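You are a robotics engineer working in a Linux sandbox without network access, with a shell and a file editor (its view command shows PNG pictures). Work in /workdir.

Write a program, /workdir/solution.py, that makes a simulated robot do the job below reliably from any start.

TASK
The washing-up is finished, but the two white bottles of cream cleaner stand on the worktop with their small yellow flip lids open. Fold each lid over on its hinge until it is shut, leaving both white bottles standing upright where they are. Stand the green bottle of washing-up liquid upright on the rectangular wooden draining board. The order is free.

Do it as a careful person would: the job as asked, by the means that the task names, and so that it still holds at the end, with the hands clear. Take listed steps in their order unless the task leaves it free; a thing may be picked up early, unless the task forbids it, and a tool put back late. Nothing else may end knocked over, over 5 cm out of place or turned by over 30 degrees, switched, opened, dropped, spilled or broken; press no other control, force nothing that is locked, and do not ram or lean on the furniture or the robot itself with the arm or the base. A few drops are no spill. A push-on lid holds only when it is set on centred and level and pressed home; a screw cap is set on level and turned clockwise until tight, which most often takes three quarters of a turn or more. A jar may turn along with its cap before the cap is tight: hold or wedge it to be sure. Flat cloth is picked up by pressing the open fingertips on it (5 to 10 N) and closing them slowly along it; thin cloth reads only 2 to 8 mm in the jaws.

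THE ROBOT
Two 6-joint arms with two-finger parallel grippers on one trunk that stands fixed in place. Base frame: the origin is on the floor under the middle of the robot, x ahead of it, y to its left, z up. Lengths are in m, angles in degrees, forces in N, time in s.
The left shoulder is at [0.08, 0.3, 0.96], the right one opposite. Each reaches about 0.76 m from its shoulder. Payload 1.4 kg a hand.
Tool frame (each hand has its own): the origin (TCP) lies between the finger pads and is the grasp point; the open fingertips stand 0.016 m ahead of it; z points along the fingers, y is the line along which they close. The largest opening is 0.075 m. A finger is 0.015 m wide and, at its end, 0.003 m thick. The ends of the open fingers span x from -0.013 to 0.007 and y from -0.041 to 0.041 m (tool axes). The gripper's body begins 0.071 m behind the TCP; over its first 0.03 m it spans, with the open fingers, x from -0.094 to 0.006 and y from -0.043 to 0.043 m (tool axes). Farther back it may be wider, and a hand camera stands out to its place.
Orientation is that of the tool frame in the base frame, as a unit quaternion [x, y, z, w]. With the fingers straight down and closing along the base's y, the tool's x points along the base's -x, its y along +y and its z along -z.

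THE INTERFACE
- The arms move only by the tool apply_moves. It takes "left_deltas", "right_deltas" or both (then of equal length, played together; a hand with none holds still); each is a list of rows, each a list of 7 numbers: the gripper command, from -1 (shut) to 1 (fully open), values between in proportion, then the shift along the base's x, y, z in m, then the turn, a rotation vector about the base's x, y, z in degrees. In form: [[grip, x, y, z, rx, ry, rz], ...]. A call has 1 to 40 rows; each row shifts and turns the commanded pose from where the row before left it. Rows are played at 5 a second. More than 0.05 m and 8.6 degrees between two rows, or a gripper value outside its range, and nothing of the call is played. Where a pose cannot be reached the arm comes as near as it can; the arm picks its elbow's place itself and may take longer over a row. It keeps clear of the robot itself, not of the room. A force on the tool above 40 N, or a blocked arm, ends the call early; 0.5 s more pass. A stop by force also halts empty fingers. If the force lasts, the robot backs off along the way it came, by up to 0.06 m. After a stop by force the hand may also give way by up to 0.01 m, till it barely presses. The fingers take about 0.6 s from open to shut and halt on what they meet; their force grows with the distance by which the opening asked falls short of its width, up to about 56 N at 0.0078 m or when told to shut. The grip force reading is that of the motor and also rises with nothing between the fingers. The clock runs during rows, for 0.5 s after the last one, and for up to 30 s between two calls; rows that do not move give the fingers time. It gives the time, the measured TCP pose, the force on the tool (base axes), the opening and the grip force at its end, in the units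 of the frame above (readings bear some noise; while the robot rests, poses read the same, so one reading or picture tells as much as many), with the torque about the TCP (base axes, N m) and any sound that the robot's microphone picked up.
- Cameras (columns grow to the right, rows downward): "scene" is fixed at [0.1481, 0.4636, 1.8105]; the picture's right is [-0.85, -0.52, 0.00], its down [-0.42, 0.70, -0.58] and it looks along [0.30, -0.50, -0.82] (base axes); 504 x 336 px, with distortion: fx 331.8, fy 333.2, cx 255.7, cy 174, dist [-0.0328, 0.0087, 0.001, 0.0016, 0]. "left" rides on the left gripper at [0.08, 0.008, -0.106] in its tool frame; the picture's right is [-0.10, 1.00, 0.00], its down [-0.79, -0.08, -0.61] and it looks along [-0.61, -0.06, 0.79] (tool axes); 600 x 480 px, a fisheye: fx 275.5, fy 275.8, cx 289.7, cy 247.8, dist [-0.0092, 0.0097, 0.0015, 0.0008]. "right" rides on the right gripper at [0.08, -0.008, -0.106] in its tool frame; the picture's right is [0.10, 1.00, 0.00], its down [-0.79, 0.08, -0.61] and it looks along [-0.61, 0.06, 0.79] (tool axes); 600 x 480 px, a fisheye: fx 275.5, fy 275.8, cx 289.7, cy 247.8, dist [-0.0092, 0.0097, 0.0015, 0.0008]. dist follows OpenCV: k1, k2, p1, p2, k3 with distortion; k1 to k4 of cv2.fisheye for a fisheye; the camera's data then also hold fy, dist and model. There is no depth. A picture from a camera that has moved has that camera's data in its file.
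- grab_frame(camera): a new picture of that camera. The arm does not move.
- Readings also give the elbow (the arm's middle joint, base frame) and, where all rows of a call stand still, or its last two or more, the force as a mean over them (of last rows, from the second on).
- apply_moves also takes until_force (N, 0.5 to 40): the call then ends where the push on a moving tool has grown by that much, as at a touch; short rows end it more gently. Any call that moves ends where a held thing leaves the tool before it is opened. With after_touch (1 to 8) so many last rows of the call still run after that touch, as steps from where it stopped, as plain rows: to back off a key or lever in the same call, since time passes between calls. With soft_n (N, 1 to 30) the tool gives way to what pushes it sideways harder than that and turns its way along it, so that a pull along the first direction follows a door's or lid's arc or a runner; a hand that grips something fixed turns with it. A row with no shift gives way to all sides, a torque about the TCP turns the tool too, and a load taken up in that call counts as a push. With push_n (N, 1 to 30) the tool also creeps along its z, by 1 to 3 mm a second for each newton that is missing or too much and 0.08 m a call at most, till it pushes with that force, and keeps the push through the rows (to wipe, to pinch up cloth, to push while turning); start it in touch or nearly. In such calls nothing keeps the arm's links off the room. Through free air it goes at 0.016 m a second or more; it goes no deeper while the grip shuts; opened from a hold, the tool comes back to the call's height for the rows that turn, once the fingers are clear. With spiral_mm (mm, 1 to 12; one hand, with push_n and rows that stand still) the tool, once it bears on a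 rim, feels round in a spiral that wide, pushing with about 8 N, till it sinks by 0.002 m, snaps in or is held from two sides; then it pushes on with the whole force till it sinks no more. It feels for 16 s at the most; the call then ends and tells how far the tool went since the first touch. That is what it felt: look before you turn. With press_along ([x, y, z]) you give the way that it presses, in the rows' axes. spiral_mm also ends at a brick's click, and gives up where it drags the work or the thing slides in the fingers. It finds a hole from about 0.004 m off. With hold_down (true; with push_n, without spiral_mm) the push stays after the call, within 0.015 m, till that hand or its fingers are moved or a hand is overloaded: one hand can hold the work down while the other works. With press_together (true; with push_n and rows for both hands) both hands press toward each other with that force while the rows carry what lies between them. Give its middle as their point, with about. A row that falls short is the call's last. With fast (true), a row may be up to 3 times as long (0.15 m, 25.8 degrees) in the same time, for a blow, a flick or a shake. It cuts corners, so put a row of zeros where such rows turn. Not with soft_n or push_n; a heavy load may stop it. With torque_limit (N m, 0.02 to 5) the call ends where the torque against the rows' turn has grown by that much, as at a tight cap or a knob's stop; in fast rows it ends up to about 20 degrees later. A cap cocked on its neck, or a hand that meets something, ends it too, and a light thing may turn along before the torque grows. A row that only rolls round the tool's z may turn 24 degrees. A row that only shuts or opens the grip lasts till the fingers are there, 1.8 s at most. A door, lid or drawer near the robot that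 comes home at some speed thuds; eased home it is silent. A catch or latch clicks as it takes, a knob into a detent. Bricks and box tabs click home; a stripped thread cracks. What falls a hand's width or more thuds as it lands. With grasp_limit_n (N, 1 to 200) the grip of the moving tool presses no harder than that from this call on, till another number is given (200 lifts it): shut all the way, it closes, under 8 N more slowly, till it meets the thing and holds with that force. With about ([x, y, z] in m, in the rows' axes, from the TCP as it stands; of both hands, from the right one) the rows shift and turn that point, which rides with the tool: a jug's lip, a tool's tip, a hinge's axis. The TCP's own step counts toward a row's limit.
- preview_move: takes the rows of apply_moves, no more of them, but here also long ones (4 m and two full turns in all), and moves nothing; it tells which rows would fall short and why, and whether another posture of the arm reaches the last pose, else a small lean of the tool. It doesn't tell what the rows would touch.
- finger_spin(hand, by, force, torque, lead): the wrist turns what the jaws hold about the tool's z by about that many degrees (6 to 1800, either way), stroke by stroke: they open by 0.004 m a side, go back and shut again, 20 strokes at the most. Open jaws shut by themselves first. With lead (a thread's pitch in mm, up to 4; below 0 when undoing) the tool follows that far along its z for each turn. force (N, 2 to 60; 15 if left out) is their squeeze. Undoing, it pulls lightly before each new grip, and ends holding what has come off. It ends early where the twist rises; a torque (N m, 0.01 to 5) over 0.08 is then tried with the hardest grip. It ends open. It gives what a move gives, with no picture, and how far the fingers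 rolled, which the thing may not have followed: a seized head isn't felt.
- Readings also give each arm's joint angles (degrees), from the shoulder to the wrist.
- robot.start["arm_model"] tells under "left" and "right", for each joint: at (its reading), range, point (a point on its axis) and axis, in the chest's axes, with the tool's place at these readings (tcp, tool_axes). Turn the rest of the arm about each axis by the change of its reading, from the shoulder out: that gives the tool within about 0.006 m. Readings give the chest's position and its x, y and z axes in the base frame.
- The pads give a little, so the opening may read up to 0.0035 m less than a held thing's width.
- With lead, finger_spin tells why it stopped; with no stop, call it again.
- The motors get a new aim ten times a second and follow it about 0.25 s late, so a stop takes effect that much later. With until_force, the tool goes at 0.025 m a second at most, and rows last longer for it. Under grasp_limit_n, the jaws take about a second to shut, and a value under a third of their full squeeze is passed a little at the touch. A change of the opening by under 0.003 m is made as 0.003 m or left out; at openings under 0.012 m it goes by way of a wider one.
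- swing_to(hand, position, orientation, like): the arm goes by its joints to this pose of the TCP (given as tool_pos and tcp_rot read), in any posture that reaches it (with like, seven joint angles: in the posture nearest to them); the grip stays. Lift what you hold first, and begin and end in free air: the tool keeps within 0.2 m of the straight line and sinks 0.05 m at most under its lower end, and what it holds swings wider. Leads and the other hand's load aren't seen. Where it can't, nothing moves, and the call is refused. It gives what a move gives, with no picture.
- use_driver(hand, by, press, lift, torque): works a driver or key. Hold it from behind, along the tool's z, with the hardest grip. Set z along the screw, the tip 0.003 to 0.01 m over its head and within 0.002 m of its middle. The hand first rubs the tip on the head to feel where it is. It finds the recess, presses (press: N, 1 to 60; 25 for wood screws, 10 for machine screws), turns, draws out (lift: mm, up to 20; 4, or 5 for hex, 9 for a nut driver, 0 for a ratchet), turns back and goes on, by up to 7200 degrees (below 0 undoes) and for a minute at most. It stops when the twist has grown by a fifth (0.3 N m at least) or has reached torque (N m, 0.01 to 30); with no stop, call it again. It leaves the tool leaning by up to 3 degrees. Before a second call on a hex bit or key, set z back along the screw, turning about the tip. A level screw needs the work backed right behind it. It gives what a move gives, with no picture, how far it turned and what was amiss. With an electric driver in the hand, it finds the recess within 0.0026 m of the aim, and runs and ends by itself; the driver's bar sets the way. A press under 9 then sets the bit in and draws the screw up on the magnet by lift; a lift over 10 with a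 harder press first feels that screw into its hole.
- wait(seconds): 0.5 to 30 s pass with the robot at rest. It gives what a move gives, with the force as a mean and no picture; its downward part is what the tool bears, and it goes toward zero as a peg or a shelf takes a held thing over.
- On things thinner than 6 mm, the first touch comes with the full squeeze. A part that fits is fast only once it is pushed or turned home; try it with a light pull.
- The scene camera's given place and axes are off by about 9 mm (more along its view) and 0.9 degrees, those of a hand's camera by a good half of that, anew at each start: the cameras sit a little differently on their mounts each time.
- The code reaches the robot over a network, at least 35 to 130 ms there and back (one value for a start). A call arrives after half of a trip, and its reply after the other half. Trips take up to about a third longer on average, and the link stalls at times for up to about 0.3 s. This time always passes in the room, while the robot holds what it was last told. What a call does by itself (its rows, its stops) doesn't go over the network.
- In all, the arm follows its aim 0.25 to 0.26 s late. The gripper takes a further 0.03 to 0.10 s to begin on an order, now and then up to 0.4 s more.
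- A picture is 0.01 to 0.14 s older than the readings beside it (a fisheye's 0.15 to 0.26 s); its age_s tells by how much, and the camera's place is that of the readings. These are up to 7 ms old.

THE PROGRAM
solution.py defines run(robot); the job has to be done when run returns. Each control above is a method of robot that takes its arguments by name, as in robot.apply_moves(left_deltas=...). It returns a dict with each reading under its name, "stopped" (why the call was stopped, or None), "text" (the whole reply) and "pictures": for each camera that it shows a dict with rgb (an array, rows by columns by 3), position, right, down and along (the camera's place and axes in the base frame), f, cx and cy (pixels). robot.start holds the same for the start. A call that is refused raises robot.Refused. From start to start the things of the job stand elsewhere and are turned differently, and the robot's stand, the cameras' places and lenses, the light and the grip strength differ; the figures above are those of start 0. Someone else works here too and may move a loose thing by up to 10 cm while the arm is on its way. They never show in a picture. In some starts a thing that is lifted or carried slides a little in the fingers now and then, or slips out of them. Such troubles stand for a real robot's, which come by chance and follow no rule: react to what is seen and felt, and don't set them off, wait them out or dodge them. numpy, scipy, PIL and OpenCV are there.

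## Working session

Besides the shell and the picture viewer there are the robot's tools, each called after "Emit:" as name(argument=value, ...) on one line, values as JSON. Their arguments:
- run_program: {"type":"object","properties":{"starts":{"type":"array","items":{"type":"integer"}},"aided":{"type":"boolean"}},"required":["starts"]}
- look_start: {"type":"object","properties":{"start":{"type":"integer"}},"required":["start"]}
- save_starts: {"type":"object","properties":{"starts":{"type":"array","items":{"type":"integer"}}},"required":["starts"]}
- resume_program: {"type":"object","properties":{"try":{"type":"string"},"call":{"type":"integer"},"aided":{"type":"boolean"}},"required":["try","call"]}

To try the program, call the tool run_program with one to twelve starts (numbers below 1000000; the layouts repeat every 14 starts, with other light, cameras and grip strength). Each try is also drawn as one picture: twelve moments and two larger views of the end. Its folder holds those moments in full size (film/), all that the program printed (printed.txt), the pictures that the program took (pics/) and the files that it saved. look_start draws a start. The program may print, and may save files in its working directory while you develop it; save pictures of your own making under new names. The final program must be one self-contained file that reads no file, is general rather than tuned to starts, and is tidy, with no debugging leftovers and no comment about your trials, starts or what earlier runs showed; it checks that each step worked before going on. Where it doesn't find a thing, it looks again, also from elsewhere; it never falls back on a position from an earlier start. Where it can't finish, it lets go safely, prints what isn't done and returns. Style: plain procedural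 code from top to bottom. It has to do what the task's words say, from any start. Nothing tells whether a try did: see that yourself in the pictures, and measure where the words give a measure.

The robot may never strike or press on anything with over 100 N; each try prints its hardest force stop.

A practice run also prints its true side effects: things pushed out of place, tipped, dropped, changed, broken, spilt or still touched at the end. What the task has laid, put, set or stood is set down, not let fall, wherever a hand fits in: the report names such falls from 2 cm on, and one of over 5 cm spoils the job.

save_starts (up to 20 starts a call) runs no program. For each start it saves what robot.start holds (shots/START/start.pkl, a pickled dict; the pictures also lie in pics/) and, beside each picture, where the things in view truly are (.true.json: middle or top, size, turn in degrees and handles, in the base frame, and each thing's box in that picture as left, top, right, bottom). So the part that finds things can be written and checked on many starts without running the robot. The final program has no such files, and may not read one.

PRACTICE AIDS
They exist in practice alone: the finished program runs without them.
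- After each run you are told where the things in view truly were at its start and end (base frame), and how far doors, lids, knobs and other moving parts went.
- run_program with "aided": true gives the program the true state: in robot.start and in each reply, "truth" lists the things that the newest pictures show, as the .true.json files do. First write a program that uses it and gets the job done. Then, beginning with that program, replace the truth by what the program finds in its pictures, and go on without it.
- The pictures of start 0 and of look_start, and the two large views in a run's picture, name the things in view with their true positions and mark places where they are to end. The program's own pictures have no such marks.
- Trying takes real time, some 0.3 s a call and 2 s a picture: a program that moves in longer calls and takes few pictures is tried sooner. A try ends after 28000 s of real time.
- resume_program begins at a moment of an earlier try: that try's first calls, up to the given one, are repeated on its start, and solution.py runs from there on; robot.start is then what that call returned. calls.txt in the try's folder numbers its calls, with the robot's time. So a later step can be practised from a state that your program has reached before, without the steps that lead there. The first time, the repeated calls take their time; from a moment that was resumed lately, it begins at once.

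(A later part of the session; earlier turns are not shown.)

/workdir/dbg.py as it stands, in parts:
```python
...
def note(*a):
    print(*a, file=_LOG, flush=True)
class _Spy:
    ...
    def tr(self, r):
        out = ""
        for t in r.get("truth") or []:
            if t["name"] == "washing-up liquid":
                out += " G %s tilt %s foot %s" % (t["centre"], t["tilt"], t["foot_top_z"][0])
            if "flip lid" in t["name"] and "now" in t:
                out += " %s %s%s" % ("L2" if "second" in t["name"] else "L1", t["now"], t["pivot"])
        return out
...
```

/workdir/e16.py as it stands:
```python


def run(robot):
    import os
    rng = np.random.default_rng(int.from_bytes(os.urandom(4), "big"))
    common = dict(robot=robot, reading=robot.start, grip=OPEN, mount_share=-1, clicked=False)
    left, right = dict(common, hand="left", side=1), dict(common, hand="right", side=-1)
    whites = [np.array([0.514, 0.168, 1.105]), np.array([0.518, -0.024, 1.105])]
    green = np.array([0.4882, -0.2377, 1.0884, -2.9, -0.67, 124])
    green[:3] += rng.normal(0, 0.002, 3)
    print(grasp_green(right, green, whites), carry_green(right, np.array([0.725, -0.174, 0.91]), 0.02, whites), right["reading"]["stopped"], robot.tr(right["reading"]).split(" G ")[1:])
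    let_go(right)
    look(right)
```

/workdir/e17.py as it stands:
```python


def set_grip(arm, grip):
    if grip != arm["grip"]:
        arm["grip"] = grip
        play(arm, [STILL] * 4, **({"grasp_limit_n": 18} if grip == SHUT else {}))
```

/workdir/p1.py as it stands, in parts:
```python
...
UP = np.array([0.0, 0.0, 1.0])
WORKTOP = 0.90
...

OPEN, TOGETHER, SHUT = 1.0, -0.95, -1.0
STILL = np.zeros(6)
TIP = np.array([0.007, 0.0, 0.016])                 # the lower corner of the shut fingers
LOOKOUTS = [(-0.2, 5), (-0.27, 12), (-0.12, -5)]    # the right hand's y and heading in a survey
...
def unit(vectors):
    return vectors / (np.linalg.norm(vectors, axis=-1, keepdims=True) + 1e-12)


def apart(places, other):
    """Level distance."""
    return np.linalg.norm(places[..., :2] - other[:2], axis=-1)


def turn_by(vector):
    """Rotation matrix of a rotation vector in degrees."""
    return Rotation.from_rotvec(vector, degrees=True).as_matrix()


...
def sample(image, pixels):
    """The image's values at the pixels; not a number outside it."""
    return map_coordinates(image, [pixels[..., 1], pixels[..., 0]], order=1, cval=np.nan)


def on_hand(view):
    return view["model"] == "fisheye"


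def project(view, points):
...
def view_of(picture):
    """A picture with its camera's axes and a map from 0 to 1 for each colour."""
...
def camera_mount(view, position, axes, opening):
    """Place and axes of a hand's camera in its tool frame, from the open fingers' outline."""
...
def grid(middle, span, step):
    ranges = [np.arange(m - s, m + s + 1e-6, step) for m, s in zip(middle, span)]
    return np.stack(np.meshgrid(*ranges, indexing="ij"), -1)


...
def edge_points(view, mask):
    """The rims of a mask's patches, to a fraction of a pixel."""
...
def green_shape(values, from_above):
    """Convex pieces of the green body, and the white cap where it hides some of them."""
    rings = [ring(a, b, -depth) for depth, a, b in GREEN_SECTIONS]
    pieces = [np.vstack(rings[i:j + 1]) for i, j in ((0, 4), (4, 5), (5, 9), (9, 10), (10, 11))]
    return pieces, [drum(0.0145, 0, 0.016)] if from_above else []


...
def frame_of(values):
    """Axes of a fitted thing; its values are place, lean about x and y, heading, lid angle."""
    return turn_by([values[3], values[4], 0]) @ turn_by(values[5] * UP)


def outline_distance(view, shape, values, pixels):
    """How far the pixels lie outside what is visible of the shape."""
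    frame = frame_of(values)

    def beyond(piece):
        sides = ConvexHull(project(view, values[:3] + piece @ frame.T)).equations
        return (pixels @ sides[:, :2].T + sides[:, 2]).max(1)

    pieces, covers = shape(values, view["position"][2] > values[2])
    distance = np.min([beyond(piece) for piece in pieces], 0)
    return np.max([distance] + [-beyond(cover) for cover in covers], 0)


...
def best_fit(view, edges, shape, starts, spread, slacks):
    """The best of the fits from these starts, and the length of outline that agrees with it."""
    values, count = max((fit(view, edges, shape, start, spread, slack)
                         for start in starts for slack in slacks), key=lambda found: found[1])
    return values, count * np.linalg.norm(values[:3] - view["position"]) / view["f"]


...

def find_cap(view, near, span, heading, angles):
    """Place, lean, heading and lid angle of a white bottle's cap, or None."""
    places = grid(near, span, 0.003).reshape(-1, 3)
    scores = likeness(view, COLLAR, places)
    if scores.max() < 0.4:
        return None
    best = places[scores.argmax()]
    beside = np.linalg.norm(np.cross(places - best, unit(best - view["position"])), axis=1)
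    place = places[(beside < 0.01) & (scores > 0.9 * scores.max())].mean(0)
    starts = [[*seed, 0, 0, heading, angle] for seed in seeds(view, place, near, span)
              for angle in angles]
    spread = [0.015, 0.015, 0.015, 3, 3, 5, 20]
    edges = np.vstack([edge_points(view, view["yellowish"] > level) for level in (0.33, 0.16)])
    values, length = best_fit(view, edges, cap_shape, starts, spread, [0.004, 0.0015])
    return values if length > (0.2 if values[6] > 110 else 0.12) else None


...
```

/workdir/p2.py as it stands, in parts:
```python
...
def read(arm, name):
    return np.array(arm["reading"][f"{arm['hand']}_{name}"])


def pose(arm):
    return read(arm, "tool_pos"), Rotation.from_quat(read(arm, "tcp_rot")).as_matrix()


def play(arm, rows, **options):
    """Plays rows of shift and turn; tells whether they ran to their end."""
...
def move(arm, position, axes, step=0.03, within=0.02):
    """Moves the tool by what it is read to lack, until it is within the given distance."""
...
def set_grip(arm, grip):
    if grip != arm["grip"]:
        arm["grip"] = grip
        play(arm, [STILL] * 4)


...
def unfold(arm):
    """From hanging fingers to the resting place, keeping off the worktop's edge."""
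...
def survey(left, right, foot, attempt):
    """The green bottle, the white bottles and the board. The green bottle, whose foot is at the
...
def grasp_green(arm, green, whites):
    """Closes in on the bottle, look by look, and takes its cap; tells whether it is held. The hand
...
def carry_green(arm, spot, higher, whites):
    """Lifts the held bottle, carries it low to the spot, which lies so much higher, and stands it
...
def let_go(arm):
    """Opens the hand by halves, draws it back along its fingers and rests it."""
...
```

Emit:
resume_program(try="037_start1009", call=12, aided=true)

```text
start 1009: the program ran to its end; ended at 42 s after 14 calls; force stops 0; side effects: none; picture: runs/042_start1009/film.png
truly, at the start (base frame, m): cream cleaner flip lid middle [0.517, 0.17, 1.122], turned to 120.0 degrees (shut 0.0, open 150.0); second cream cleaner flip lid middle [0.497, -0.03, 1.122], turned to 120.0 degrees (shut 0.0, open 150.0); washing-up liquid middle [0.498, -0.241, 1.012], turned 124.0 degrees; draining board middle [0.75, -0.09, 0.91], turned -90.0 degrees; cream cleaner middle [0.55, 0.17, 1.003], turned 90.0 degrees; end top drawer middle [0.61, -0.277, 0.735], slid to 0.0 (shut 0.0, open 0.4); cream cleaner middle [0.53, -0.03, 1.003], turned 90.0 degrees; sink cupboard right door middle [0.423, 0.198, 0.481], turned to 0.0 degrees (shut 0.0, open 100.0)
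truly, at the end (base frame, m): cream cleaner flip lid middle [0.517, 0.17, 1.122], turned to 120.0 degrees (shut 0.0, open 150.0); second cream cleaner flip lid middle [0.497, -0.03, 1.122], turned to 120.0 degrees (shut 0.0, open 150.0); washing-up liquid middle [0.719, -0.172, 1.032], turned 127.0 degrees; draining board middle [0.75, -0.09, 0.91], turned -90.0 degrees; cream cleaner middle [0.55, 0.17, 1.003], turned 90.0 degrees; magnetic card middle [0.457, -0.598, 1.13], turned -180.0 degrees; cream cleaner middle [0.53, -0.03, 1.003], turned 90.0 degrees; magnetic note pad middle [0.476, -0.598, 1.291], turned -180.0 degrees; magnetic card middle [0.541, -0.598, 1.135], turned 180.0 degrees
truly, parts that move: cream cleaner flip lid turns from 0 (shut) to 150 (open) degrees: 120 at the start, 120 to 120 on the way, 120 at the end; second cream cleaner flip lid turns from 0 (shut) to 150 (open) degrees: 120 at the start, 120 to 120 on the way, 120 at the end; end top drawer slides from 0 (shut) to 400 (open) mm: 0 at the start, 0 to 0 on the way, 0 at the end; sink cupboard right door turns from 0 (shut) to 100 (open) degrees: 0 at the start, 0 to 0 on the way, 0 at the end; microwave timer turns from 0 (shut) to 280 (open) degrees: 0 at the start, 0 to 0 on the way, 0 at the end
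True True None ['[0.719, -0.172, 1.033] tilt 0 foot 0.92']
```

```bash
cd /workdir && sed 's/L1.* G / G /;s/stopped in //;s/the commanded.*one//' runs/042_start1009/log.txt | cut -c1-250 | tail -8
```

```text
  8 t27.7 r n4 g-1.00 d[0 0 0] r[0 0 0] -> [ 0.5052 -0.2445  1.0835] y7.2 d-0.1 r-2.2 F[-1  1  0] w0.0304/15      G [0.498, -0.241, 1.013] tilt 0 foot 0.9
  9 t33.5 r n26 g-1.00 d[220  70  14] r[-1  1  4] -> [ 0.7272 -0.1771  1.106 ] y10.2 d-0.4 r-2.6 F[2 0 1] w0.0302/15      G [0.719, -0.172, 1.033] tilt 0 foot 0.92
 10 t35.1 r n4 g0.10 d[0 0 0] r[0 0 0] -> [ 0.7265 -0.1755  1.1042] y10.2 d-0.1 r-2.8 F[2 0 0] w0.0411/0      G [0.719, -0.172, 1.032] tilt 0 foot 0.92
 11 t36.7 r n4 g1.00 d[0 0 0] r[0 0 0] -> [ 0.7261 -0.1754  1.1023] y10.4 d0.4 r-2.4 F[2 0 0] w0.0749/0      G [0.719, -0.172, 1.032] tilt 0 foot 0.92
 12 t40.1 r n14 g1.00 d[-380  -70    0] r[0 0 0] -> [ 0.3449 -0.2427  1.1081] y10.8 d-0.3 r-2.4 F[ 2 -2  4] w0.0749/0      G [0.719, -0.172, 1.032] tilt 0 foot 0.92
 13 t42.1 r n7 g1.00 d[-75 -37  32] r[ -1  38 -11] -> [ 0.2706 -0.2782  1.1289] y0.1 d39.3 r-0.1 F[-1  1 -3] w0.0749/0      G [0.719, -0.172, 1.032] tilt 0 foot 0.92
 14 picture right
     camera_mount 0.9512195121951219
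```

Emit:
resume_program(try="037_start1009", call=12, aided=true)

```text
start 1009: the program ran to its end; ended at 43 s after 14 calls; force stops 0; side effects: none; picture: runs/043_start1009/film.png
truly, at the start (base frame, m): cream cleaner flip lid middle [0.517, 0.17, 1.122], turned to 120.0 degrees (shut 0.0, open 150.0); second cream cleaner flip lid middle [0.497, -0.03, 1.122], turned to 120.0 degrees (shut 0.0, open 150.0); washing-up liquid middle [0.498, -0.241, 1.012], turned 124.0 degrees; draining board middle [0.75, -0.09, 0.91], turned -90.0 degrees; cream cleaner middle [0.55, 0.17, 1.003], turned 90.0 degrees; end top drawer middle [0.61, -0.277, 0.735], slid to 0.0 (shut 0.0, open 0.4); cream cleaner middle [0.53, -0.03, 1.003], turned 90.0 degrees; sink cupboard right door middle [0.423, 0.198, 0.481], turned to 0.0 degrees (shut 0.0, open 100.0)
truly, at the end (base frame, m): cream cleaner flip lid middle [0.517, 0.17, 1.122], turned to 120.0 degrees (shut 0.0, open 150.0); second cream cleaner flip lid middle [0.497, -0.03, 1.122], turned to 120.0 degrees (shut 0.0, open 150.0); washing-up liquid middle [0.713, -0.172, 1.032], turned 127.0 degrees; draining board middle [0.75, -0.09, 0.91], turned -90.0 degrees; cream cleaner middle [0.55, 0.17, 1.003], turned 90.0 degrees; magnetic card middle [0.457, -0.598, 1.13], turned -180.0 degrees; cream cleaner middle [0.53, -0.03, 1.003], turned 90.0 degrees; magnetic note pad middle [0.476, -0.598, 1.291], turned -180.0 degrees; magnetic card middle [0.541, -0.598, 1.135], turned 180.0 degrees
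truly, parts that move: cream cleaner flip lid turns from 0 (shut) to 150 (open) degrees: 120 at the start, 120 to 120 on the way, 120 at the end; second cream cleaner flip lid turns from 0 (shut) to 150 (open) degrees: 120 at the start, 120 to 120 on the way, 120 at the end; end top drawer slides from 0 (shut) to 400 (open) mm: 0 at the start, 0 to 0 on the way, 0 at the end; sink cupboard right door turns from 0 (shut) to 100 (open) degrees: 0 at the start, 0 to 0 on the way, 0 at the end; microwave timer turns from 0 (shut) to 280 (open) degrees: 0 at the start, 0 to 0 on the way, 0 at the end
True True None ['[0.714, -0.172, 1.033] tilt 1 foot 0.92']
```

```bash
cd /workdir && sed -i 's/"grasp_limit_n": 18/"grasp_limit_n": 54/' e17.py && cat p1.py p2.py e17.py e16.py dbg.py > solution.py
```

```text
(no output)
```

Emit:
resume_program(try="037_start1009", call=12, aided=true)

```text
start 1009: the program ran to its end; ended at 39 s after 14 calls; force stops 0; side effects: none; picture: runs/044_start1009/film.png
truly, at the start (base frame, m): cream cleaner flip lid middle [0.517, 0.17, 1.122], turned to 120.0 degrees (shut 0.0, open 150.0); second cream cleaner flip lid middle [0.497, -0.03, 1.122], turned to 120.0 degrees (shut 0.0, open 150.0); washing-up liquid middle [0.498, -0.241, 1.012], turned 124.0 degrees; draining board middle [0.75, -0.09, 0.91], turned -90.0 degrees; cream cleaner middle [0.55, 0.17, 1.003], turned 90.0 degrees; end top drawer middle [0.61, -0.277, 0.735], slid to 0.0 (shut 0.0, open 0.4); cream cleaner middle [0.53, -0.03, 1.003], turned 90.0 degrees; sink cupboard right door middle [0.423, 0.198, 0.481], turned to 0.0 degrees (shut 0.0, open 100.0)
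truly, at the end (base frame, m): cream cleaner flip lid middle [0.517, 0.17, 1.122], turned to 120.0 degrees (shut 0.0, open 150.0); second cream cleaner flip lid middle [0.497, -0.03, 1.122], turned to 120.0 degrees (shut 0.0, open 150.0); washing-up liquid middle [0.722, -0.164, 1.032], turned 127.0 degrees; draining board middle [0.75, -0.09, 0.91], turned -90.0 degrees; cream cleaner middle [0.55, 0.17, 1.003], turned 90.0 degrees; magnetic card middle [0.457, -0.598, 1.13], turned -180.0 degrees; cream cleaner middle [0.53, -0.03, 1.003], turned 90.0 degrees; magnetic note pad middle [0.476, -0.598, 1.291], turned -180.0 degrees; magnetic card middle [0.541, -0.598, 1.135], turned 180.0 degrees
truly, parts that move: cream cleaner flip lid turns from 0 (shut) to 150 (open) degrees: 120 at the start, 120 to 120 on the way, 120 at the end; second cream cleaner flip lid turns from 0 (shut) to 150 (open) degrees: 120 at the start, 120 to 120 on the way, 120 at the end; end top drawer slides from 0 (shut) to 400 (open) mm: 0 at the start, 0 to 0 on the way, 0 at the end; sink cupboard right door turns from 0 (shut) to 100 (open) degrees: 0 at the start, 0 to 0 on the way, 0 at the end; microwave timer turns from 0 (shut) to 280 (open) degrees: 0 at the start, 0 to 0 on the way, 0 at the end
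True True None ['[0.722, -0.168, 1.033] tilt 1 foot 0.92']
```

```bash
cd /workdir && for r in 043 044; do sed 's/L1.* G / G /;s/stopped in //;s/the commanded.*one//' runs/${r}_start1009/log.txt | cut -c1-250 | grep "g-1.00"; done; cp v038.py solution.py
```

```text
  8 t28.1 r n4 g-1.00 d[0 0 0] r[0 0 0] -> [ 0.5097 -0.2423  1.0856] y7.2 d-0.2 r-3.8 F[-1  0  0] w0.0296/15      G [0.498, -0.241, 1.013] tilt 0 foot 0.9
  9 t34.0 r n26 g-1.00 d[215  68  14] r[-1  1  4] -> [ 0.7276 -0.1746  1.1085] y10.5 d-0.9 r-3.9 F[9 2 3] w0.0296/15      G [0.714, -0.172, 1.033] tilt 1 foot 0.92
  8 t24.6 r n4 g-1.00 d[0 0 0] r[0 0 0] -> [ 0.5042 -0.2457  1.0819] y7.1 d-0.2 r-3.3 F[-2  0  0] w0.0302/50      G [0.498, -0.242, 1.013] tilt 1 foot 0.9
  9 t30.5 r n26 g-1.00 d[221  72  14] r[-1  1  4] -> [ 0.7282 -0.1739  1.1082] y10.5 d-1.4 r-2.8 F[8 1 3] w0.0299/48      G [0.722, -0.168, 1.033] tilt 1 foot 0.92
```

```bash
cd /workdir && cat > e18.py <<'EOF'


LIMIT = [200]
def set_grip(arm, grip):
    if grip != arm["grip"]:
        arm["grip"] = grip
        play(arm, [STILL] * 4, **({"grasp_limit_n": LIMIT[0]} if grip == SHUT else {}))


def run(robot):
    common = dict(robot=robot, reading=robot.start, grip=OPEN, mount_share=-1, clicked=False)
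    left, right = dict(common, hand="left", side=1), dict(common, hand="right", side=-1)
    unfold(right)
    unfold(left)
    green, whites, board = survey(left, right, WORKTOP, 0)
    home = green.copy()
    def G():
        return [t for t in right["reading"]["truth"] if t["name"] == "washing-up liquid"]
    for i in range(24):
        LIMIT[0] = (20, 200)[i % 2]
        held = grasp_green(right, green, whites)
        if not held:
            note("RES", i, LIMIT[0], "not held")
            let_go(right)
            green = survey(left, right, WORKTOP, 0)[0]
            if green is None:
                break
            continue
        before = robot.tr(right["reading"]).split(" G ")[1:]
        spot = home[:3] + (np.array([0.07, -0.03, 0]) if apart(green, home) < 0.035 else 0)
        ok = carry_green(right, spot, 0, whites)
        stopped, after = right["reading"]["stopped"], robot.tr(right["reading"]).split(" G ")[1:]
        if ok:
            green = np.r_[pose(right)[0][:2], green[2], home[3:]]
        else:
            green = np.r_[green[:3], home[3:]]
        set_grip(right, 0.1)
        set_grip(right, OPEN)
        position, axes = pose(right)
        move(right, position - 0.14 * unit(axes[:, 2] * [1, 1, 0]), axes)
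        note("RES", i, LIMIT[0], ok, (stopped or "")[:60], before, after, robot.tr(right["reading"]).split(" G ")[1:])
        if not ok:
            green = survey(left, right, WORKTOP, 0)[0]
            if green is None:
                break
EOF
cat p1.py p2.py e18.py dbg.py > solution.py
```

```text
(no output)
```

Emit:
run_program(starts=[0,4,14,29,50,62,1009], aided=true)

```text
start 0: the program ran to its end; ended at 159 s after 101 calls; force stops 0; side effects: washing up liquid tipped; washing up liquid was dropped, not set down; washing-up liquid was let fall 6 cm into its place; picture: runs/045_start0/film.png
truly, at the start (base frame, m): cream cleaner flip lid middle [0.517, 0.148, 1.122], turned to 120.0 degrees (shut 0.0, open 150.0); second cream cleaner flip lid middle [0.497, -0.052, 1.122], turned to 120.0 degrees (shut 0.0, open 150.0); washing-up liquid middle [0.523, -0.231, 1.012], turned 124.0 degrees; draining board middle [0.75, -0.112, 0.91], turned -90.0 degrees; cream cleaner middle [0.55, 0.148, 1.003], turned 90.0 degrees; end top drawer middle [0.61, -0.377, 0.735], slid to 0.0 (shut 0.0, open 0.4); cream cleaner middle [0.53, -0.052, 1.003], turned 90.0 degrees
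truly, at the end (base frame, m): cream cleaner flip lid middle [0.517, 0.148, 1.122], turned to 120.0 degrees (shut 0.0, open 150.0); second cream cleaner flip lid middle [0.497, -0.052, 1.122], turned to 120.0 degrees (shut 0.0, open 150.0); washing-up liquid middle [0.676, -0.211, 0.946], turned 56.0 degrees; draining board middle [0.75, -0.112, 0.91], turned -90.0 degrees; cream cleaner middle [0.55, 0.148, 1.003], turned 90.0 degrees; cream cleaner middle [0.53, -0.052, 1.003], turned 90.0 degrees
truly, parts that move: cream cleaner flip lid turns from 0 (shut) to 150 (open) degrees: 120 at the start, 120 to 120 on the way, 120 at the end; second cream cleaner flip lid turns from 0 (shut) to 150 (open) degrees: 120 at the start, 120 to 120 on the way, 120 at the end; end top drawer slides from 0 (shut) to 400 (open) mm: 0 at the start, 0 to 0 on the way, 0 at the end; worktop light switch turns from -10 (shut) to 10 (open) degrees: 10 at the start, 10 to 10 on the way, 10 at the end; microwave timer turns from 0 (shut) to 280 (open) degrees: 0 at the start, 0 to 0 on the way, 0 at the end; microwave door turns from 0 (shut) to 95 (open) degrees: 0 at the start, 0 to 0 on the way, 0 at the end

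start 4: the program ran to its end; ended at 43 s after 30 calls; force stops 0; side effects: washing up liquid tipped; washing up liquid was dropped, not set down; picture: runs/045_start4/film.png
truly, at the start (base frame, m): cream cleaner flip lid middle [0.517, 0.141, 1.122], turned to 120.0 degrees (shut 0.0, open 150.0); second cream cleaner flip lid middle [0.497, -0.059, 1.122], turned to 120.0 degrees (shut 0.0, open 150.0); washing-up liquid middle [0.514, -0.214, 1.012], turned -156.0 degrees; draining board middle [0.75, -0.119, 0.91], turned -90.0 degrees; magnetic card middle [0.457, -0.398, 1.13], turned -180.0 degrees; cream cleaner middle [0.55, 0.141, 1.003], turned 90.0 degrees; cream cleaner middle [0.53, -0.059, 1.003], turned 90.0 degrees; magnetic card middle [0.541, -0.398, 1.135], turned 180.0 degrees; end top drawer middle [0.61, -0.077, 0.735], slid to 0.0 (shut 0.0, open 0.4); sink cupboard right door middle [0.423, 0.398, 0.481], turned to 0.0 degrees (shut 0.0, open 100.0)
truly, at the end (base frame, m): cream cleaner flip lid middle [0.517, 0.141, 1.122], turned to 120.0 degrees (shut 0.0, open 150.0); second cream cleaner flip lid middle [0.497, -0.059, 1.122], turned to 120.0 degrees (shut 0.0, open 150.0); washing-up liquid middle [0.496, -0.148, 0.925], turned -130.0 degrees; draining board middle [0.75, -0.119, 0.91], turned -90.0 degrees; magnetic card middle [0.457, -0.398, 1.13], turned -180.0 degrees; magnetic note pad middle [0.476, -0.398, 1.291], turned -180.0 degrees; magnetic card middle [0.541, -0.398, 1.135], turned 180.0 degrees; magnetic card middle [0.445, -0.398, 1.425], turned -180.0 degrees; cream cleaner middle [0.55, 0.141, 1.003], turned 90.0 degrees; cream cleaner middle [0.53, -0.059, 1.003], turned 91.0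 degrees; magnetic landscape picture middle [0.618, -0.398, 1.274], turned -180.0 degrees; magnetic card middle [0.458, -0.398, 1.506], turned -180.0 degrees; magnetic card middle [0.57, -0.398, 1.491], turned -180.0 degrees
truly, parts that move: cream cleaner flip lid turns from 0 (shut) to 150 (open) degrees: 120 at the start, 120 to 120 on the way, 120 at the end; second cream cleaner flip lid turns from 0 (shut) to 150 (open) degrees: 120 at the start, 120 to 120 on the way, 120 at the end; end top drawer slides from 0 (shut) to 400 (open) mm: 0 at the start, 0 to 0 on the way, 0 at the end; sink cupboard right door turns from 0 (shut) to 100 (open) degrees: 0 at the start, 0 to 0 on the way, 0 at the end; microwave timer turns from 0 (shut) to 280 (open) degrees: 0 at the start, 0 to 0 on the way, 0 at the end

start 14: the program ran to its end; ended at 599 s after 355 calls; force stops 0; side effects: none; picture: runs/045_start14/film.png
truly, at the start (base frame, m): cream cleaner flip lid middle [0.517, 0.148, 1.122], turned to 120.0 degrees (shut 0.0, open 150.0); second cream cleaner flip lid middle [0.497, -0.052, 1.122], turned to 120.0 degrees (shut 0.0, open 150.0); washing-up liquid middle [0.523, -0.231, 1.012], turned 124.0 degrees; draining board middle [0.75, -0.112, 0.91], turned -90.0 degrees; cream cleaner middle [0.55, 0.148, 1.003], turned 90.0 degrees; end top drawer middle [0.61, -0.377, 0.735], slid to 0.0 (shut 0.0, open 0.4); cream cleaner middle [0.53, -0.052, 1.003], turned 90.0 degrees
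truly, at the end (base frame, m): cream cleaner flip lid middle [0.517, 0.148, 1.122], turned to 120.0 degrees (shut 0.0, open 150.0); second cream cleaner flip lid middle [0.497, -0.052, 1.122], turned to 120.0 degrees (shut 0.0, open 150.0); washing-up liquid middle [0.527, -0.226, 1.013], turned 123.0 degrees; draining board middle [0.75, -0.112, 0.91], turned -90.0 degrees; cream cleaner middle [0.55, 0.148, 1.003], turned 90.0 degrees; cream cleaner middle [0.53, -0.052, 1.003], turned 90.0 degrees
truly, parts that move: cream cleaner flip lid turns from 0 (shut) to 150 (open) degrees: 120 at the start, 120 to 120 on the way, 120 at the end; second cream cleaner flip lid turns from 0 (shut) to 150 (open) degrees: 120 at the start, 120 to 120 on the way, 120 at the end; end top drawer slides from 0 (shut) to 400 (open) mm: 0 at the start, 0 to 0 on the way, 0 at the end; microwave timer turns from 0 (shut) to 280 (open) degrees: 0 at the start, 0 to 0 on the way, 0 at the end; microwave door turns from 0 (shut) to 95 (open) degrees: 0 at the start, 0 to 0 on the way, 0 at the end; worktop light switch turns from -10 (shut) to 10 (open) degrees: 10 at the start, 10 to 10 on the way, 10 at the end

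start 29: the program ran to its end; ended at 335 s after 201 calls; force stops 0; side effects: washing up liquid tipped; washing up liquid was dropped, not set down; washing-up liquid was let fall 10 cm into its place; picture: runs/045_start29/film.png
truly, at the start (base frame, m): cream cleaner flip lid middle [0.517, 0.17, 1.122], turned to 120.0 degrees (shut 0.0, open 150.0); second cream cleaner flip lid middle [0.497, -0.03, 1.122], turned to 120.0 degrees (shut 0.0, open 150.0); washing-up liquid middle [0.498, -0.241, 1.012], turned 124.0 degrees; draining board middle [0.75, -0.09, 0.91], turned -90.0 degrees; cream cleaner middle [0.55, 0.17, 1.003], turned 90.0 degrees; end top drawer middle [0.61, -0.277, 0.735], slid to 0.0 (shut 0.0, open 0.4); cream cleaner middle [0.53, -0.03, 1.003], turned 90.0 degrees; sink cupboard right door middle [0.423, 0.198, 0.481], turned to 0.0 degrees (shut 0.0, open 100.0)
truly, at the end (base frame, m): cream cleaner flip lid middle [0.517, 0.17, 1.122], turned to 120.0 degrees (shut 0.0, open 150.0); second cream cleaner flip lid middle [0.497, -0.03, 1.122], turned to 120.0 degrees (shut 0.0, open 150.0); washing-up liquid middle [0.598, -0.401, 0.925], turned -129.0 degrees; draining board middle [0.75, -0.09, 0.91], turned -90.0 degrees; cream cleaner middle [0.55, 0.17, 1.003], turned 90.0 degrees; cream cleaner middle [0.53, -0.03, 1.003], turned 90.0 degrees; magnetic card middle [0.457, -0.598, 1.13], turned -180.0 degrees; magnetic note pad middle [0.476, -0.598, 1.291], turned -180.0 degrees; microwave timer middle [0.558, -0.303, 1.573], turned to 0.0 degrees (shut 0.0, open 280.0)
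truly, parts that move: cream cleaner flip lid turns from 0 (shut) to 150 (open) degrees: 120 at the start, 120 to 120 on the way, 120 at the end; second cream cleaner flip lid turns from 0 (shut) to 150 (open) degrees: 120 at the start, 120 to 120 on the way, 120 at the end; end top drawer slides from 0 (shut) to 400 (open) mm: 0 at the start, 0 to 0 on the way, 0 at the end; sink cupboard right door turns from 0 (shut) to 100 (open) degrees: 0 at the start, 0 to 0 on the way, 0 at the end; microwave timer turns from 0 (shut) to 280 (open) degrees: 0 at the start, 0 to 0 on the way, 0 at the end

start 50: the program ran to its end; ended at 482 s after 278 calls; force stops 0; side effects: washing up liquid tipped; washing up liquid was dropped, not set down; washing-up liquid was let fall 10 cm into its place; picture: runs/045_start50/film.png
truly, at the start (base frame, m): cream cleaner flip lid middle [0.5, 0.27, 1.122], turned to 120.0 degrees (shut 0.0, open 150.0); second cream cleaner flip lid middle [0.48, 0.07, 1.122], turned to 120.0 degrees (shut 0.0, open 150.0); washing-up liquid middle [0.405, -0.195, 1.012], turned -48.0 degrees; draining board middle [0.733, 0.01, 0.91], turned -90.0 degrees; magnetic card middle [0.491, -0.448, 1.135], turned 180.0 degrees; magnetic card middle [0.407, -0.448, 1.13], turned -180.0 degrees; magnetic card middle [0.652, -0.448, 1.121], turned 180.0 degrees; magnetic landscape picture middle [0.568, -0.448, 1.274], turned -180.0 degrees; magnetic note pad middle [0.426, -0.448, 1.291], turned -180.0 degrees; cream cleaner middle [0.533, 0.27, 1.003], turned 90.0 degrees; end top drawer middle [0.56, -0.127, 0.735], slid to 0.0 (shut 0.0, open 0.4); magnetic card middle [0.781, -0.448, 1.222], turned -180.0 degrees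; cream cleaner middle [0.513, 0.07, 1.003], turned 90.0 degrees; magnetic card middle [0.719, -0.448, 1.369], turned 180.0 degrees; magnetic card middle [0.788, -0.448, 1.326], turned 180.0 degrees; pastry brush middle [0.734, 0.077, 1.05], turned -67.0 degrees
truly, at the end (base frame, m): cream cleaner flip lid middle [0.5, 0.27, 1.122], turned to 120.0 degrees (shut 0.0, open 150.0); second cream cleaner flip lid middle [0.48, 0.07, 1.122], turned to 120.0 degrees (shut 0.0, open 150.0); washing-up liquid middle [0.577, -0.317, 0.925], turned -106.0 degrees; draining board middle [0.733, 0.01, 0.91], turned -90.0 degrees; magnetic card middle [0.407, -0.448, 1.13], turned -180.0 degrees; magnetic note pad middle [0.426, -0.448, 1.291], turned -180.0 degrees; cream cleaner middle [0.533, 0.27, 1.003], turned 90.0 degrees; magnetic card middle [0.491, -0.448, 1.135], turned 180.0 degrees; magnetic card middle [0.395, -0.448, 1.425], turned -180.0 degrees; cream cleaner middle [0.513, 0.07, 1.003], turned 90.0 degrees; magnetic landscape picture middle [0.568, -0.448, 1.274], turned -180.0 degrees; magnetic card middle [0.408, -0.448, 1.506], turned -180.0 degrees; magnetic card middle [0.52, -0.448, 1.491], turned -180.0 degrees; magnetic card middle [0.652, -0.448, 1.121], turned 180.0 degrees
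truly, parts that move: cream cleaner flip lid turns from 0 (shut) to 150 (open) degrees: 120 at the start, 120 to 120 on the way, 120 at the end; second cream cleaner flip lid turns from 0 (shut) to 150 (open) degrees: 120 at the start, 120 to 120 on the way, 120 at the end; end top drawer slides from 0 (shut) to 400 (open) mm: 0 at the start, 0 to 0 on the way, 0 at the end; microwave timer turns from 0 (shut) to 280 (open) degrees: 0 at the start, 0 to 0 on the way, 0 at the end

start 62: the program ran to its end; ended at 278 s after 162 calls; force stops 0; side effects: washing up liquid tipped; washing up liquid was dropped, not set down; picture: runs/045_start62/film.png
truly, at the start (base frame, m): cream cleaner flip lid middle [0.467, 0.093, 1.122], turned to 120.0 degrees (shut 0.0, open 150.0); second cream cleaner flip lid middle [0.447, -0.107, 1.122], turned to 120.0 degrees (shut 0.0, open 150.0); washing-up liquid middle [0.459, -0.332, 1.013], turned -36.0 degrees; draining board middle [0.7, -0.167, 0.91], turned -90.0 degrees; magnetic card middle [0.407, -0.448, 1.13], turned -180.0 degrees; magnetic card middle [0.491, -0.448, 1.135], turned 180.0 degrees; cream cleaner middle [0.48, -0.107, 1.003], turned 90.0 degrees; cream cleaner middle [0.5, 0.093, 1.003], turned 90.0 degrees; magnetic note pad middle [0.426, -0.448, 1.291], turned -180.0 degrees; magnetic card middle [0.652, -0.448, 1.121], turned 180.0 degrees; magnetic landscape picture middle [0.568, -0.448, 1.274], turned -180.0 degrees; wooden spatula middle [0.652, -0.06, 1.056], turned 164.0 degrees; enamel jug middle [0.656, -0.087, 1.02], turned -148.0 degrees; pastry brush middle [0.701, -0.1, 1.05], turned -67.0 degrees; end top drawer middle [0.56, -0.127, 0.735], slid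 to 0.0 (shut 0.0, open 0.4); wooden spoon middle [0.705, -0.036, 1.06], turned 63.0 degrees
truly, at the end (base frame, m): cream cleaner flip lid middle [0.467, 0.093, 1.122], turned to 120.0 degrees (shut 0.0, open 150.0); second cream cleaner flip lid middle [0.447, -0.107, 1.122], turned to 120.0 degrees (shut 0.0, open 150.0); washing-up liquid middle [0.45, -0.281, 0.925], turned 73.0 degrees; draining board middle [0.7, -0.167, 0.91], turned -90.0 degrees; magnetic card middle [0.407, -0.448, 1.13], turned -180.0 degrees; magnetic note pad middle [0.426, -0.448, 1.291], turned -180.0 degrees; cream cleaner middle [0.48, -0.107, 1.003], turned 90.0 degrees; magnetic card middle [0.491, -0.448, 1.135], turned 180.0 degrees; cream cleaner middle [0.5, 0.093, 1.003], turned 90.0 degrees; magnetic card middle [0.395, -0.448, 1.425], turned -180.0 degrees; magnetic landscape picture middle [0.568, -0.448, 1.274], turned -180.0 degrees; magnetic card middle [0.408, -0.448, 1.506], turned -180.0 degrees; microwave timer middle [0.508, -0.153, 1.573], turned to 0.0 degrees (shut 0.0, open 280.0); wooden spatula middle [0.652, -0.06, 1.056], turned 164.0 degrees; magnetic card middle [0.52, -0.448, 1.491], turned -180.0 degrees; magnetic card middle [0.652, -0.448, 1.121], turned 180.0 degrees
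truly, parts that move: cream cleaner flip lid turns from 0 (shut) to 150 (open) degrees: 120 at the start, 120 to 120 on the way, 120 at the end; second cream cleaner flip lid turns from 0 (shut) to 150 (open) degrees: 120 at the start, 120 to 120 on the way, 120 at the end; end top drawer slides from 0 (shut) to 400 (open) mm: 0 at the start, 0 to 0 on the way, 0 at the end; microwave timer turns from 0 (shut) to 280 (open) degrees: 0 at the start, 0 to 0 on the way, 0 at the end

start 1009: the program ran to its end; ended at 409 s after 243 calls; force stops 0; side effects: washing up liquid tipped; washing up liquid on the floor; picture: runs/045_start1009/film.png
truly, at the start (base frame, m): cream cleaner flip lid middle [0.517, 0.17, 1.122], turned to 120.0 degrees (shut 0.0, open 150.0); second cream cleaner flip lid middle [0.497, -0.03, 1.122], turned to 120.0 degrees (shut 0.0, open 150.0); washing-up liquid middle [0.498, -0.241, 1.012], turned 124.0 degrees; draining board middle [0.75, -0.09, 0.91], turned -90.0 degrees; cream cleaner middle [0.55, 0.17, 1.003], turned 90.0 degrees; end top drawer middle [0.61, -0.277, 0.735], slid to 0.0 (shut 0.0, open 0.4); cream cleaner middle [0.53, -0.03, 1.003], turned 90.0 degrees; sink cupboard right door middle [0.423, 0.198, 0.481], turned to 0.0 degrees (shut 0.0, open 100.0)
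truly, at the end (base frame, m): cream cleaner flip lid middle [0.517, 0.17, 1.122], turned to 120.0 degrees (shut 0.0, open 150.0); second cream cleaner flip lid middle [0.497, -0.03, 1.122], turned to 120.0 degrees (shut 0.0, open 150.0); washing-up liquid middle [0.189, -0.477, 0.025], turned 2.0 degrees; draining board middle [0.75, -0.09, 0.91], turned -90.0 degrees; cream cleaner middle [0.55, 0.17, 1.003], turned 90.0 degrees; cream cleaner middle [0.53, -0.03, 1.003], turned 90.0 degrees; magnetic card middle [0.457, -0.598, 1.13], turned -180.0 degrees; magnetic note pad middle [0.476, -0.598, 1.291], turned -180.0 degrees; microwave timer middle [0.558, -0.303, 1.573], turned to 0.0 degrees (shut 0.0, open 280.0)
truly, parts that move: cream cleaner flip lid turns from 0 (shut) to 150 (open) degrees: 120 at the start, 120 to 120 on the way, 120 at the end; second cream cleaner flip lid turns from 0 (shut) to 150 (open) degrees: 120 at the start, 120 to 120 on the way, 120 at the end; end top drawer slides from 0 (shut) to 400 (open) mm: 0 at the start, 0 to 0 on the way, 0 at the end; sink cupboard right door turns from 0 (shut) to 100 (open) degrees: 0 at the start, 0 to 0 on the way, 0 at the end; microwave timer turns from 0 (shut) to 280 (open) degrees: 0 at the start, 0 to 0 on the way, 0 at the end
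```

```bash
cd /workdir && cp v038.py solution.py; for f in runs/045_*/log.txt; do echo $f $(grep -c "^RES.* True" $f) ok; grep "^RES" $f | grep -v " True" | sed 's/stopped in //;s/(right hand): the held thing//' | cut -c1-230; done
```

```text
runs/045_start0/log.txt 5 ok
RES 5 200 False row 8  left the tool; ['[0.603, -0.254, 1.013] tilt 1 foot 0.9'] ['[0.675, -0.211, 0.947] tilt 82 foot 0.904'] ['[0.676, -0.211, 0.946] tilt 83 foot 0.906']
runs/045_start1009/log.txt 13 ok
RES 2 20 False row 7  left the tool; ['[0.47, -0.243, 1.013] tilt 0 foot 0.9'] ['[0.467, -0.238, 1.012] tilt 0 foot 0.9'] ['[0.467, -0.238, 1.012] tilt 0 foot 0.9']
RES 3 200 False row 19  left the tool ['[0.466, -0.237, 1.013] tilt 0 foot 0.9'] ['[0.536, -0.271, 1.013] tilt 3 foot 0.899'] ['[0.542, -0.269, 1.013] tilt 0 foot 0.9']
RES 15 200 False row 8  left the tool; ['[0.475, -0.238, 1.013] tilt 0 foot 0.9'] ['[0.266, -0.362, 0.34] tilt 141 foot 0.23'] ['[0.189, -0.477, 0.025] tilt 90 foot -0.002']
runs/045_start14/log.txt 16 ok
RES 0 20 False row 7  left the tool; ['[0.523, -0.232, 1.013] tilt 1 foot 0.9'] ['[0.521, -0.232, 1.013] tilt 0 foot 0.9'] ['[0.521, -0.231, 1.013] tilt 0 foot 0.9']
RES 2 20 False row 7  left the tool; ['[0.601, -0.248, 1.013] tilt 0 foot 0.9'] ['[0.6, -0.247, 1.013] tilt 0 foot 0.9'] ['[0.599, -0.246, 1.013] tilt 0 foot 0.9']
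RES 6 20 False row 8  left the tool; ['[0.533, -0.223, 1.013] tilt 0 foot 0.9'] ['[0.541, -0.219, 1.013] tilt 1 foot 0.9'] ['[0.539, -0.221, 1.013] tilt 0 foot 0.9']
RES 8 20 False row 7  left the tool; ['[0.606, -0.251, 1.013] tilt 1 foot 0.9'] ['[0.606, -0.252, 1.013] tilt 0 foot 0.9'] ['[0.606, -0.252, 1.013] tilt 0 foot 0.9']
RES 9 200 False row 7  left the tool; ['[0.606, -0.254, 1.013] tilt 1 foot 0.9'] ['[0.609, -0.248, 1.013] tilt 0 foot 0.9'] ['[0.609, -0.248, 1.013] tilt 0 foot 0.9']
RES 20 20 False row 8  left the tool; ['[0.604, -0.249, 1.013] tilt 0 foot 0.9'] ['[0.607, -0.247, 1.013] tilt 1 foot 0.9'] ['[0.606, -0.248, 1.013] tilt 0 foot 0.9']
RES 21 200 False row 7  left the tool; ['[0.606, -0.25, 1.013] tilt 1 foot 0.9'] ['[0.603, -0.25, 1.012] tilt 0 foot 0.9'] ['[0.603, -0.25, 1.012] tilt 0 foot 0.9']
RES 23 200 False row 8  left the tool; ['[0.531, -0.226, 1.013] tilt 0 foot 0.9'] ['[0.527, -0.224, 1.013] tilt 1 foot 0.9'] ['[0.527, -0.226, 1.013] tilt 0 foot 0.9']
runs/045_start29/log.txt 11 ok
RES 5 200 False row 10  left the tool ['[0.537, -0.267, 1.013] tilt 0 foot 0.9'] ['[0.543, -0.257, 1.014] tilt 6 foot 0.899'] ['[0.534, -0.262, 1.013] tilt 0 foot 0.9']
RES 11 200 False row 8  left the tool; ['[0.475, -0.237, 1.013] tilt 0 foot 0.9'] ['[0.471, -0.241, 1.013] tilt 3 foot 0.899'] ['[0.476, -0.237, 1.013] tilt 0 foot 0.9']
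RES 13 200 False row 10  left the tool ['[0.547, -0.255, 1.013] tilt 1 foot 0.9'] ['[0.601, -0.397, 0.926] tilt 90 foot 0.895'] ['[0.598, -0.401, 0.925] tilt 90 foot 0.898']
runs/045_start4/log.txt 0 ok
RES 0 20 False row 13  left the tool ['[0.514, -0.214, 1.013] tilt 0 foot 0.9'] ['[0.5, -0.137, 0.935] tilt 86 foot 0.897'] ['[0.496, -0.148, 0.925] tilt 90 foot 0.898']
runs/045_start50/log.txt 17 ok
RES 6 20 False row 7  left the tool; ['[0.397, -0.201, 1.013] tilt 0 foot 0.9'] ['[0.397, -0.2, 1.013] tilt 0 foot 0.9'] ['[0.396, -0.2, 1.013] tilt 0 foot 0.9']
RES 17 200 False row 8  left the tool; ['[0.4, -0.197, 1.013] tilt 0 foot 0.9'] ['[0.401, -0.198, 1.013] tilt 2 foot 0.9'] ['[0.403, -0.197, 1.013] tilt 0 foot 0.9']
RES 19 200 False row 9  left the tool; ['[0.467, -0.227, 1.013] tilt 0 foot 0.9'] ['[0.585, -0.319, 0.933] tilt 94 foot 0.893'] ['[0.577, -0.317, 0.925] tilt 90 foot 0.898']
runs/045_start62/log.txt 8 ok
RES 7 200 False row 7  left the tool; ['[0.533, -0.349, 1.013] tilt 1 foot 0.9'] ['[0.534, -0.35, 1.013] tilt 0 foot 0.9'] ['[0.534, -0.351, 1.013] tilt 0 foot 0.9']
RES 8 20 False row 16  left the tool ['[0.534, -0.35, 1.013] tilt 0 foot 0.9'] ['[0.468, -0.324, 1.013] tilt 0 foot 0.9'] ['[0.468, -0.325, 1.013] tilt 0 foot 0.9']
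RES 10 20 False row 8  left the tool; ['[0.527, -0.352, 1.013] tilt 0 foot 0.9'] ['[0.435, -0.322, 0.939] tilt 90 foot 0.898'] ['[0.45, -0.281, 0.925] tilt 90 foot 0.898']
```

```bash
cd /workdir
cat > t45.py <<'EOF'
import glob,re,sys
import numpy as np
res={0:[],1:[]}
for f in sorted(glob.glob('runs/%s_*/log.txt'%sys.argv[1])):
    L=[l for l in open(f).read().split('\n') if ' g-1.00' in l]
    def P(l):
        p=np.array([float(x) for x in re.search(r'-> \[(.*?)\]',l).group(1).split()])
        m=re.search(r'G \[(.*?)\] tilt (\d+)',l)
        w,F=re.search(r'w([\d.]+)/(\d+)',l).groups()
        return p,(np.array(eval(m.group(1))) if m else None),(int(m.group(2)) if m else None),float(w),int(F)
    for a,b in zip(L,L[1:]):
        if ' n4 ' in a and ' n4 ' not in b and 'left the' not in b:
            A,B=P(a),P(b)
            if A[1] is None or B[1] is None: continue
            res[int(A[4]>30)].append((round(1000*((B[0][2]-B[1][2])-(A[0][2]-A[1][2]))),B[2],round(1000*B[3]),A[4]))
for k in res:
    r=np.array(res[k]); print(k,'slide',sorted(r[:,0].tolist()),'\n  tilt',np.bincount(r[:,1]),'width',np.unique(r[:,2],return_counts=True),'F',r[:,3].min(),r[:,3].max())
EOF
python3 t45.py 045
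```

```text
0 slide [0, 0, 0, 0, 0, 0, 0, 0, 0, 0, 0, 0, 0, 0, 0, 0, 0, 0, 0, 0, 0, 0, 0, 0, 0, 0, 0, 0, 0, 0, 0, 1, 1, 1, 1, 1, 5] 
  tilt [ 0  6 28  3] width (array([29, 30]), array([10, 27])) F 16 21
1 slide [-1, -1, 0, 0, 0, 0, 0, 0, 0, 0, 0, 0, 0, 0, 0, 0, 0, 0, 0, 0, 0, 0, 0, 1, 1, 1, 1, 1, 1, 2, 2, 4, 6] 
  tilt [ 1 11 21] width (array([27, 28, 29, 30]), array([ 1,  4, 10, 18])) F 50 57
```

```bash
cd /workdir && python3 - <<'EOF'
s=open('p1.py').read()
s=s.replace('''OPEN, TOGETHER, SHUT = 1.0, -0.95, -1.0
''','''OPEN, TOGETHER, SHUT = 1.0, -0.95, -1.0
SQUEEZE = 20                                        # newtons
''')
s=s.replace('''def find_cap(view''','''def find_fallen(view):
    """Place, lean and heading of the green bottle where it lies on its side, or None."""
    cells = grid([0.55, -0.2, WORKTOP + 0.035], [0.3, 0.4, 0], 0.005)[:, :, 0]
    green = cv2.GaussianBlur(np.nan_to_num(sample(view["green"], project(view, cells))), (0, 0), 8)
    if green.max() < 0.2:
        return None
    middle = cells[green > 0.5 * green.max()].mean(0)
    starts = [[*(middle + 0.11 * frame[:, 0]), *(90 * frame[:2, 1]), heading + 90]
              for heading in range(0, 360, 20) for frame in [turn_by(heading * UP)]]
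    edges = edge_points(view, view["green"] > 0.5)
    values, length = best_fit(view, edges, green_shape, starts, [0.02, 0.02, 0.01, 4, 4, 4], [0.02])
    LENGTH.append(length)
    return values if length > 0.0 else None


LENGTH = []


def find_cap(view''')
s=s.replace('''shape(values, view["position"][2] > values[2])''','''shape(values, (view["position"] - values[:3]) @ frame[:, 2] > 0)''')
open('p1.py','w').write(s)
s=open('p2.py').read()
s=s.replace('''play(arm, [STILL] * 4)''','''play(arm, [STILL] * 4, grasp_limit_n=SQUEEZE)''')
open('p2.py','w').write(s)
EOF
cat > t46.py <<'EOF'
import pickle,glob,re,sys,time
exec(open('p1.py').read()+open('p2.py').read())
np.set_printoptions(precision=3,suppress=True,linewidth=200)
ims=[]
def views(run):
    fs=sorted(glob.glob('runs/%s/v*.pkl'%run),key=lambda f:int(re.search(r'v(\d+).pkl',f).group(1)))
    return fs
def load(f,mount=None):
    d=pickle.load(open(f,'rb')); v=view_of(d['pic']); r=d['r']
    if not on_hand(v): return None,None,mount
    p=np.array(r['right_tool_pos']); R=Rotation.from_quat(r['right_tcp_rot']).as_matrix()
    if np.linalg.norm(np.array(v['position'])-p)>0.2: return None,None,mount
    if mount is None: mount=camera_mount(v,p,R,r['right_grip_width'])[0]
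    return dict(v,position=p+R@mount[0],axes=mount[1]@R.T),d['truth'],mount
def draw(v,val):
    im=np.ascontiguousarray(v['rgb'].copy())
    if val is not None:
        for piece in green_shape(val,False)[0]:
            px=project(v,val[:3]+piece@frame_of(val).T); h=ConvexHull(px).vertices
            cv2.polylines(im,[np.round(px[h]).astype(np.int32)],True,(255,0,255),1)
    return im[::-1,::-1]
if __name__=='__main__':
  for run in sys.argv[1:]:
    fs=views(run); mount=load(fs[0])[2]
    for f in fs[:4]+fs[-4:]:
        v,truth,_=load(f,mount)
        if v is None: continue
        t0=time.time(); LENGTH.clear(); val=find_fallen(v)
        g=[t for t in truth or [] if t['name']=='washing-up liquid']
        if val is None: print(f,None); continue
        F=frame_of(val)
        print(f[5:],'len %.2f'%LENGTH[-1],'centre',val[:3]-0.084*F[:,2],'head %.0f'%np.degrees(np.arctan2(F[1,2],F[0,2])),'elev %.0f'%np.degrees(np.arcsin(F[2,2])),'true',[(t['centre'],t['yaw'],t['tilt']) for t in g],'%.1fs'%(time.time()-t0))
        if f in fs[-4:]: ims.append(draw(v,val)[160:480])
  while len(ims)%3: ims.append(np.zeros_like(ims[0]))
  from PIL import Image
  Image.fromarray(np.vstack([np.hstack(ims[i:i+3]) for i in range(0,len(ims),3)])).save('tmp/m.png')
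EOF
OMP_NUM_THREADS=1 python3 t46.py 045_start0 045_start4 045_start29 045_start50 045_start62 025_start28
```

```text
045_start0/v8.pkl len 0.11 centre [ 0.775 -0.154  0.933] head 121 elev -3 true [([0.523, -0.231, 1.012], 124.0, 0)] 1.1s
045_start0/v12.pkl len 0.16 centre [ 0.765 -0.203  0.936] head 4 elev 3 true [([0.523, -0.231, 1.012], 124.0, 0)] 1.1s
045_start0/v97.pkl len 0.19 centre [ 0.735 -0.161  0.95 ] head -6 elev -3 true [([0.676, -0.211, 0.946], 56.0, 83)] 1.1s
045_start0/v101.pkl len 0.21 centre [ 0.724 -0.193  0.949] head -40 elev 4 true [([0.676, -0.211, 0.946], 56.0, 83)] 1.1s
045_start4/v8.pkl len 0.14 centre [ 0.658 -0.189  0.959] head -162 elev -14 true [([0.514, -0.214, 1.012], -156.0, 0)] 1.1s
045_start4/v12.pkl len 0.16 centre [ 0.619 -0.209  0.96 ] head -169 elev -11 true [([0.514, -0.214, 1.012], -156.0, 0)] 1.1s
045_start4/v26.pkl len 0.32 centre [ 0.492 -0.153  0.937] head 144 elev -0 true [([0.496, -0.148, 0.925], -130.0, 90)] 1.2s
045_start4/v30.pkl len 0.30 centre [ 0.496 -0.146  0.94 ] head 141 elev -1 true [([0.496, -0.148, 0.925], -130.0, 90)] 1.1s
045_start29/v8.pkl len 0.14 centre [ 0.692 -0.185  0.934] head 26 elev 6 true [([0.498, -0.241, 1.012], 124.0, 0)] 1.1s
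045_start29/v12.pkl len 0.17 centre [ 0.573 -0.243  0.951] head 168 elev -11 true [([0.498, -0.241, 1.012], 124.0, 0)] 1.1s
045_start29/v197.pkl len 0.34 centre [ 0.592 -0.391  0.909] head -35 elev -1 true [([0.598, -0.401, 0.925], -129.0, 90)] 1.2s
045_start29/v201.pkl len 0.40 centre [ 0.599 -0.4    0.922] head -36 elev 0 true [([0.598, -0.401, 0.925], -129.0, 90)] 1.2s
045_start50/v11.pkl len 0.07 centre [ 0.613 -0.112  0.953] head 176 elev -10 true [([0.405, -0.195, 1.012], -48.0, 0)] 1.1s
045_start50/v15.pkl len 0.13 centre [ 0.505 -0.198  0.937] head -168 elev -2 true [([0.405, -0.195, 1.012], -48.0, 0)] 1.2s
045_start50/v274.pkl len 0.09 centre [ 0.475 -0.297  0.931] head 165 elev 7 true [([0.577, -0.317, 0.925], -106.0, 90)] 1.2s
045_start50/v278.pkl len 0.30 centre [ 0.569 -0.319  0.922] head -18 elev -4 true [([0.577, -0.317, 0.925], -106.0, 90)] 1.2s
045_start62/v8.pkl len 0.11 centre [ 0.619 -0.334  0.948] head 163 elev -14 true [([0.458, -0.331, 1.013], -36.0, 0)] 1.1s
045_start62/v12.pkl len 0.18 centre [ 0.675 -0.395  0.94 ] head -23 elev 11 true [([0.458, -0.331, 1.013], -36.0, 0)] 1.1s
045_start62/v158.pkl len 0.17 centre [ 0.453 -0.272  0.926] head 166 elev 5 true [([0.45, -0.281, 0.925], 73.0, 90)] 1.3s
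045_start62/v162.pkl len 0.19 centre [ 0.449 -0.269  0.934] head 165 elev 1 true [([0.45, -0.281, 0.925], 73.0, 90)] 1.2s
025_start28/v8.pkl len 0.13 centre [ 0.823 -0.202  0.935] head -59 elev 5 true [([0.523, -0.231, 1.012], 124.0, 0)] 1.1s
025_start28/v12.pkl len 0.15 centre [ 0.776 -0.2    0.937] head 5 elev 4 true [([0.523, -0.231, 1.012], 124.0, 0)] 1.1s
```

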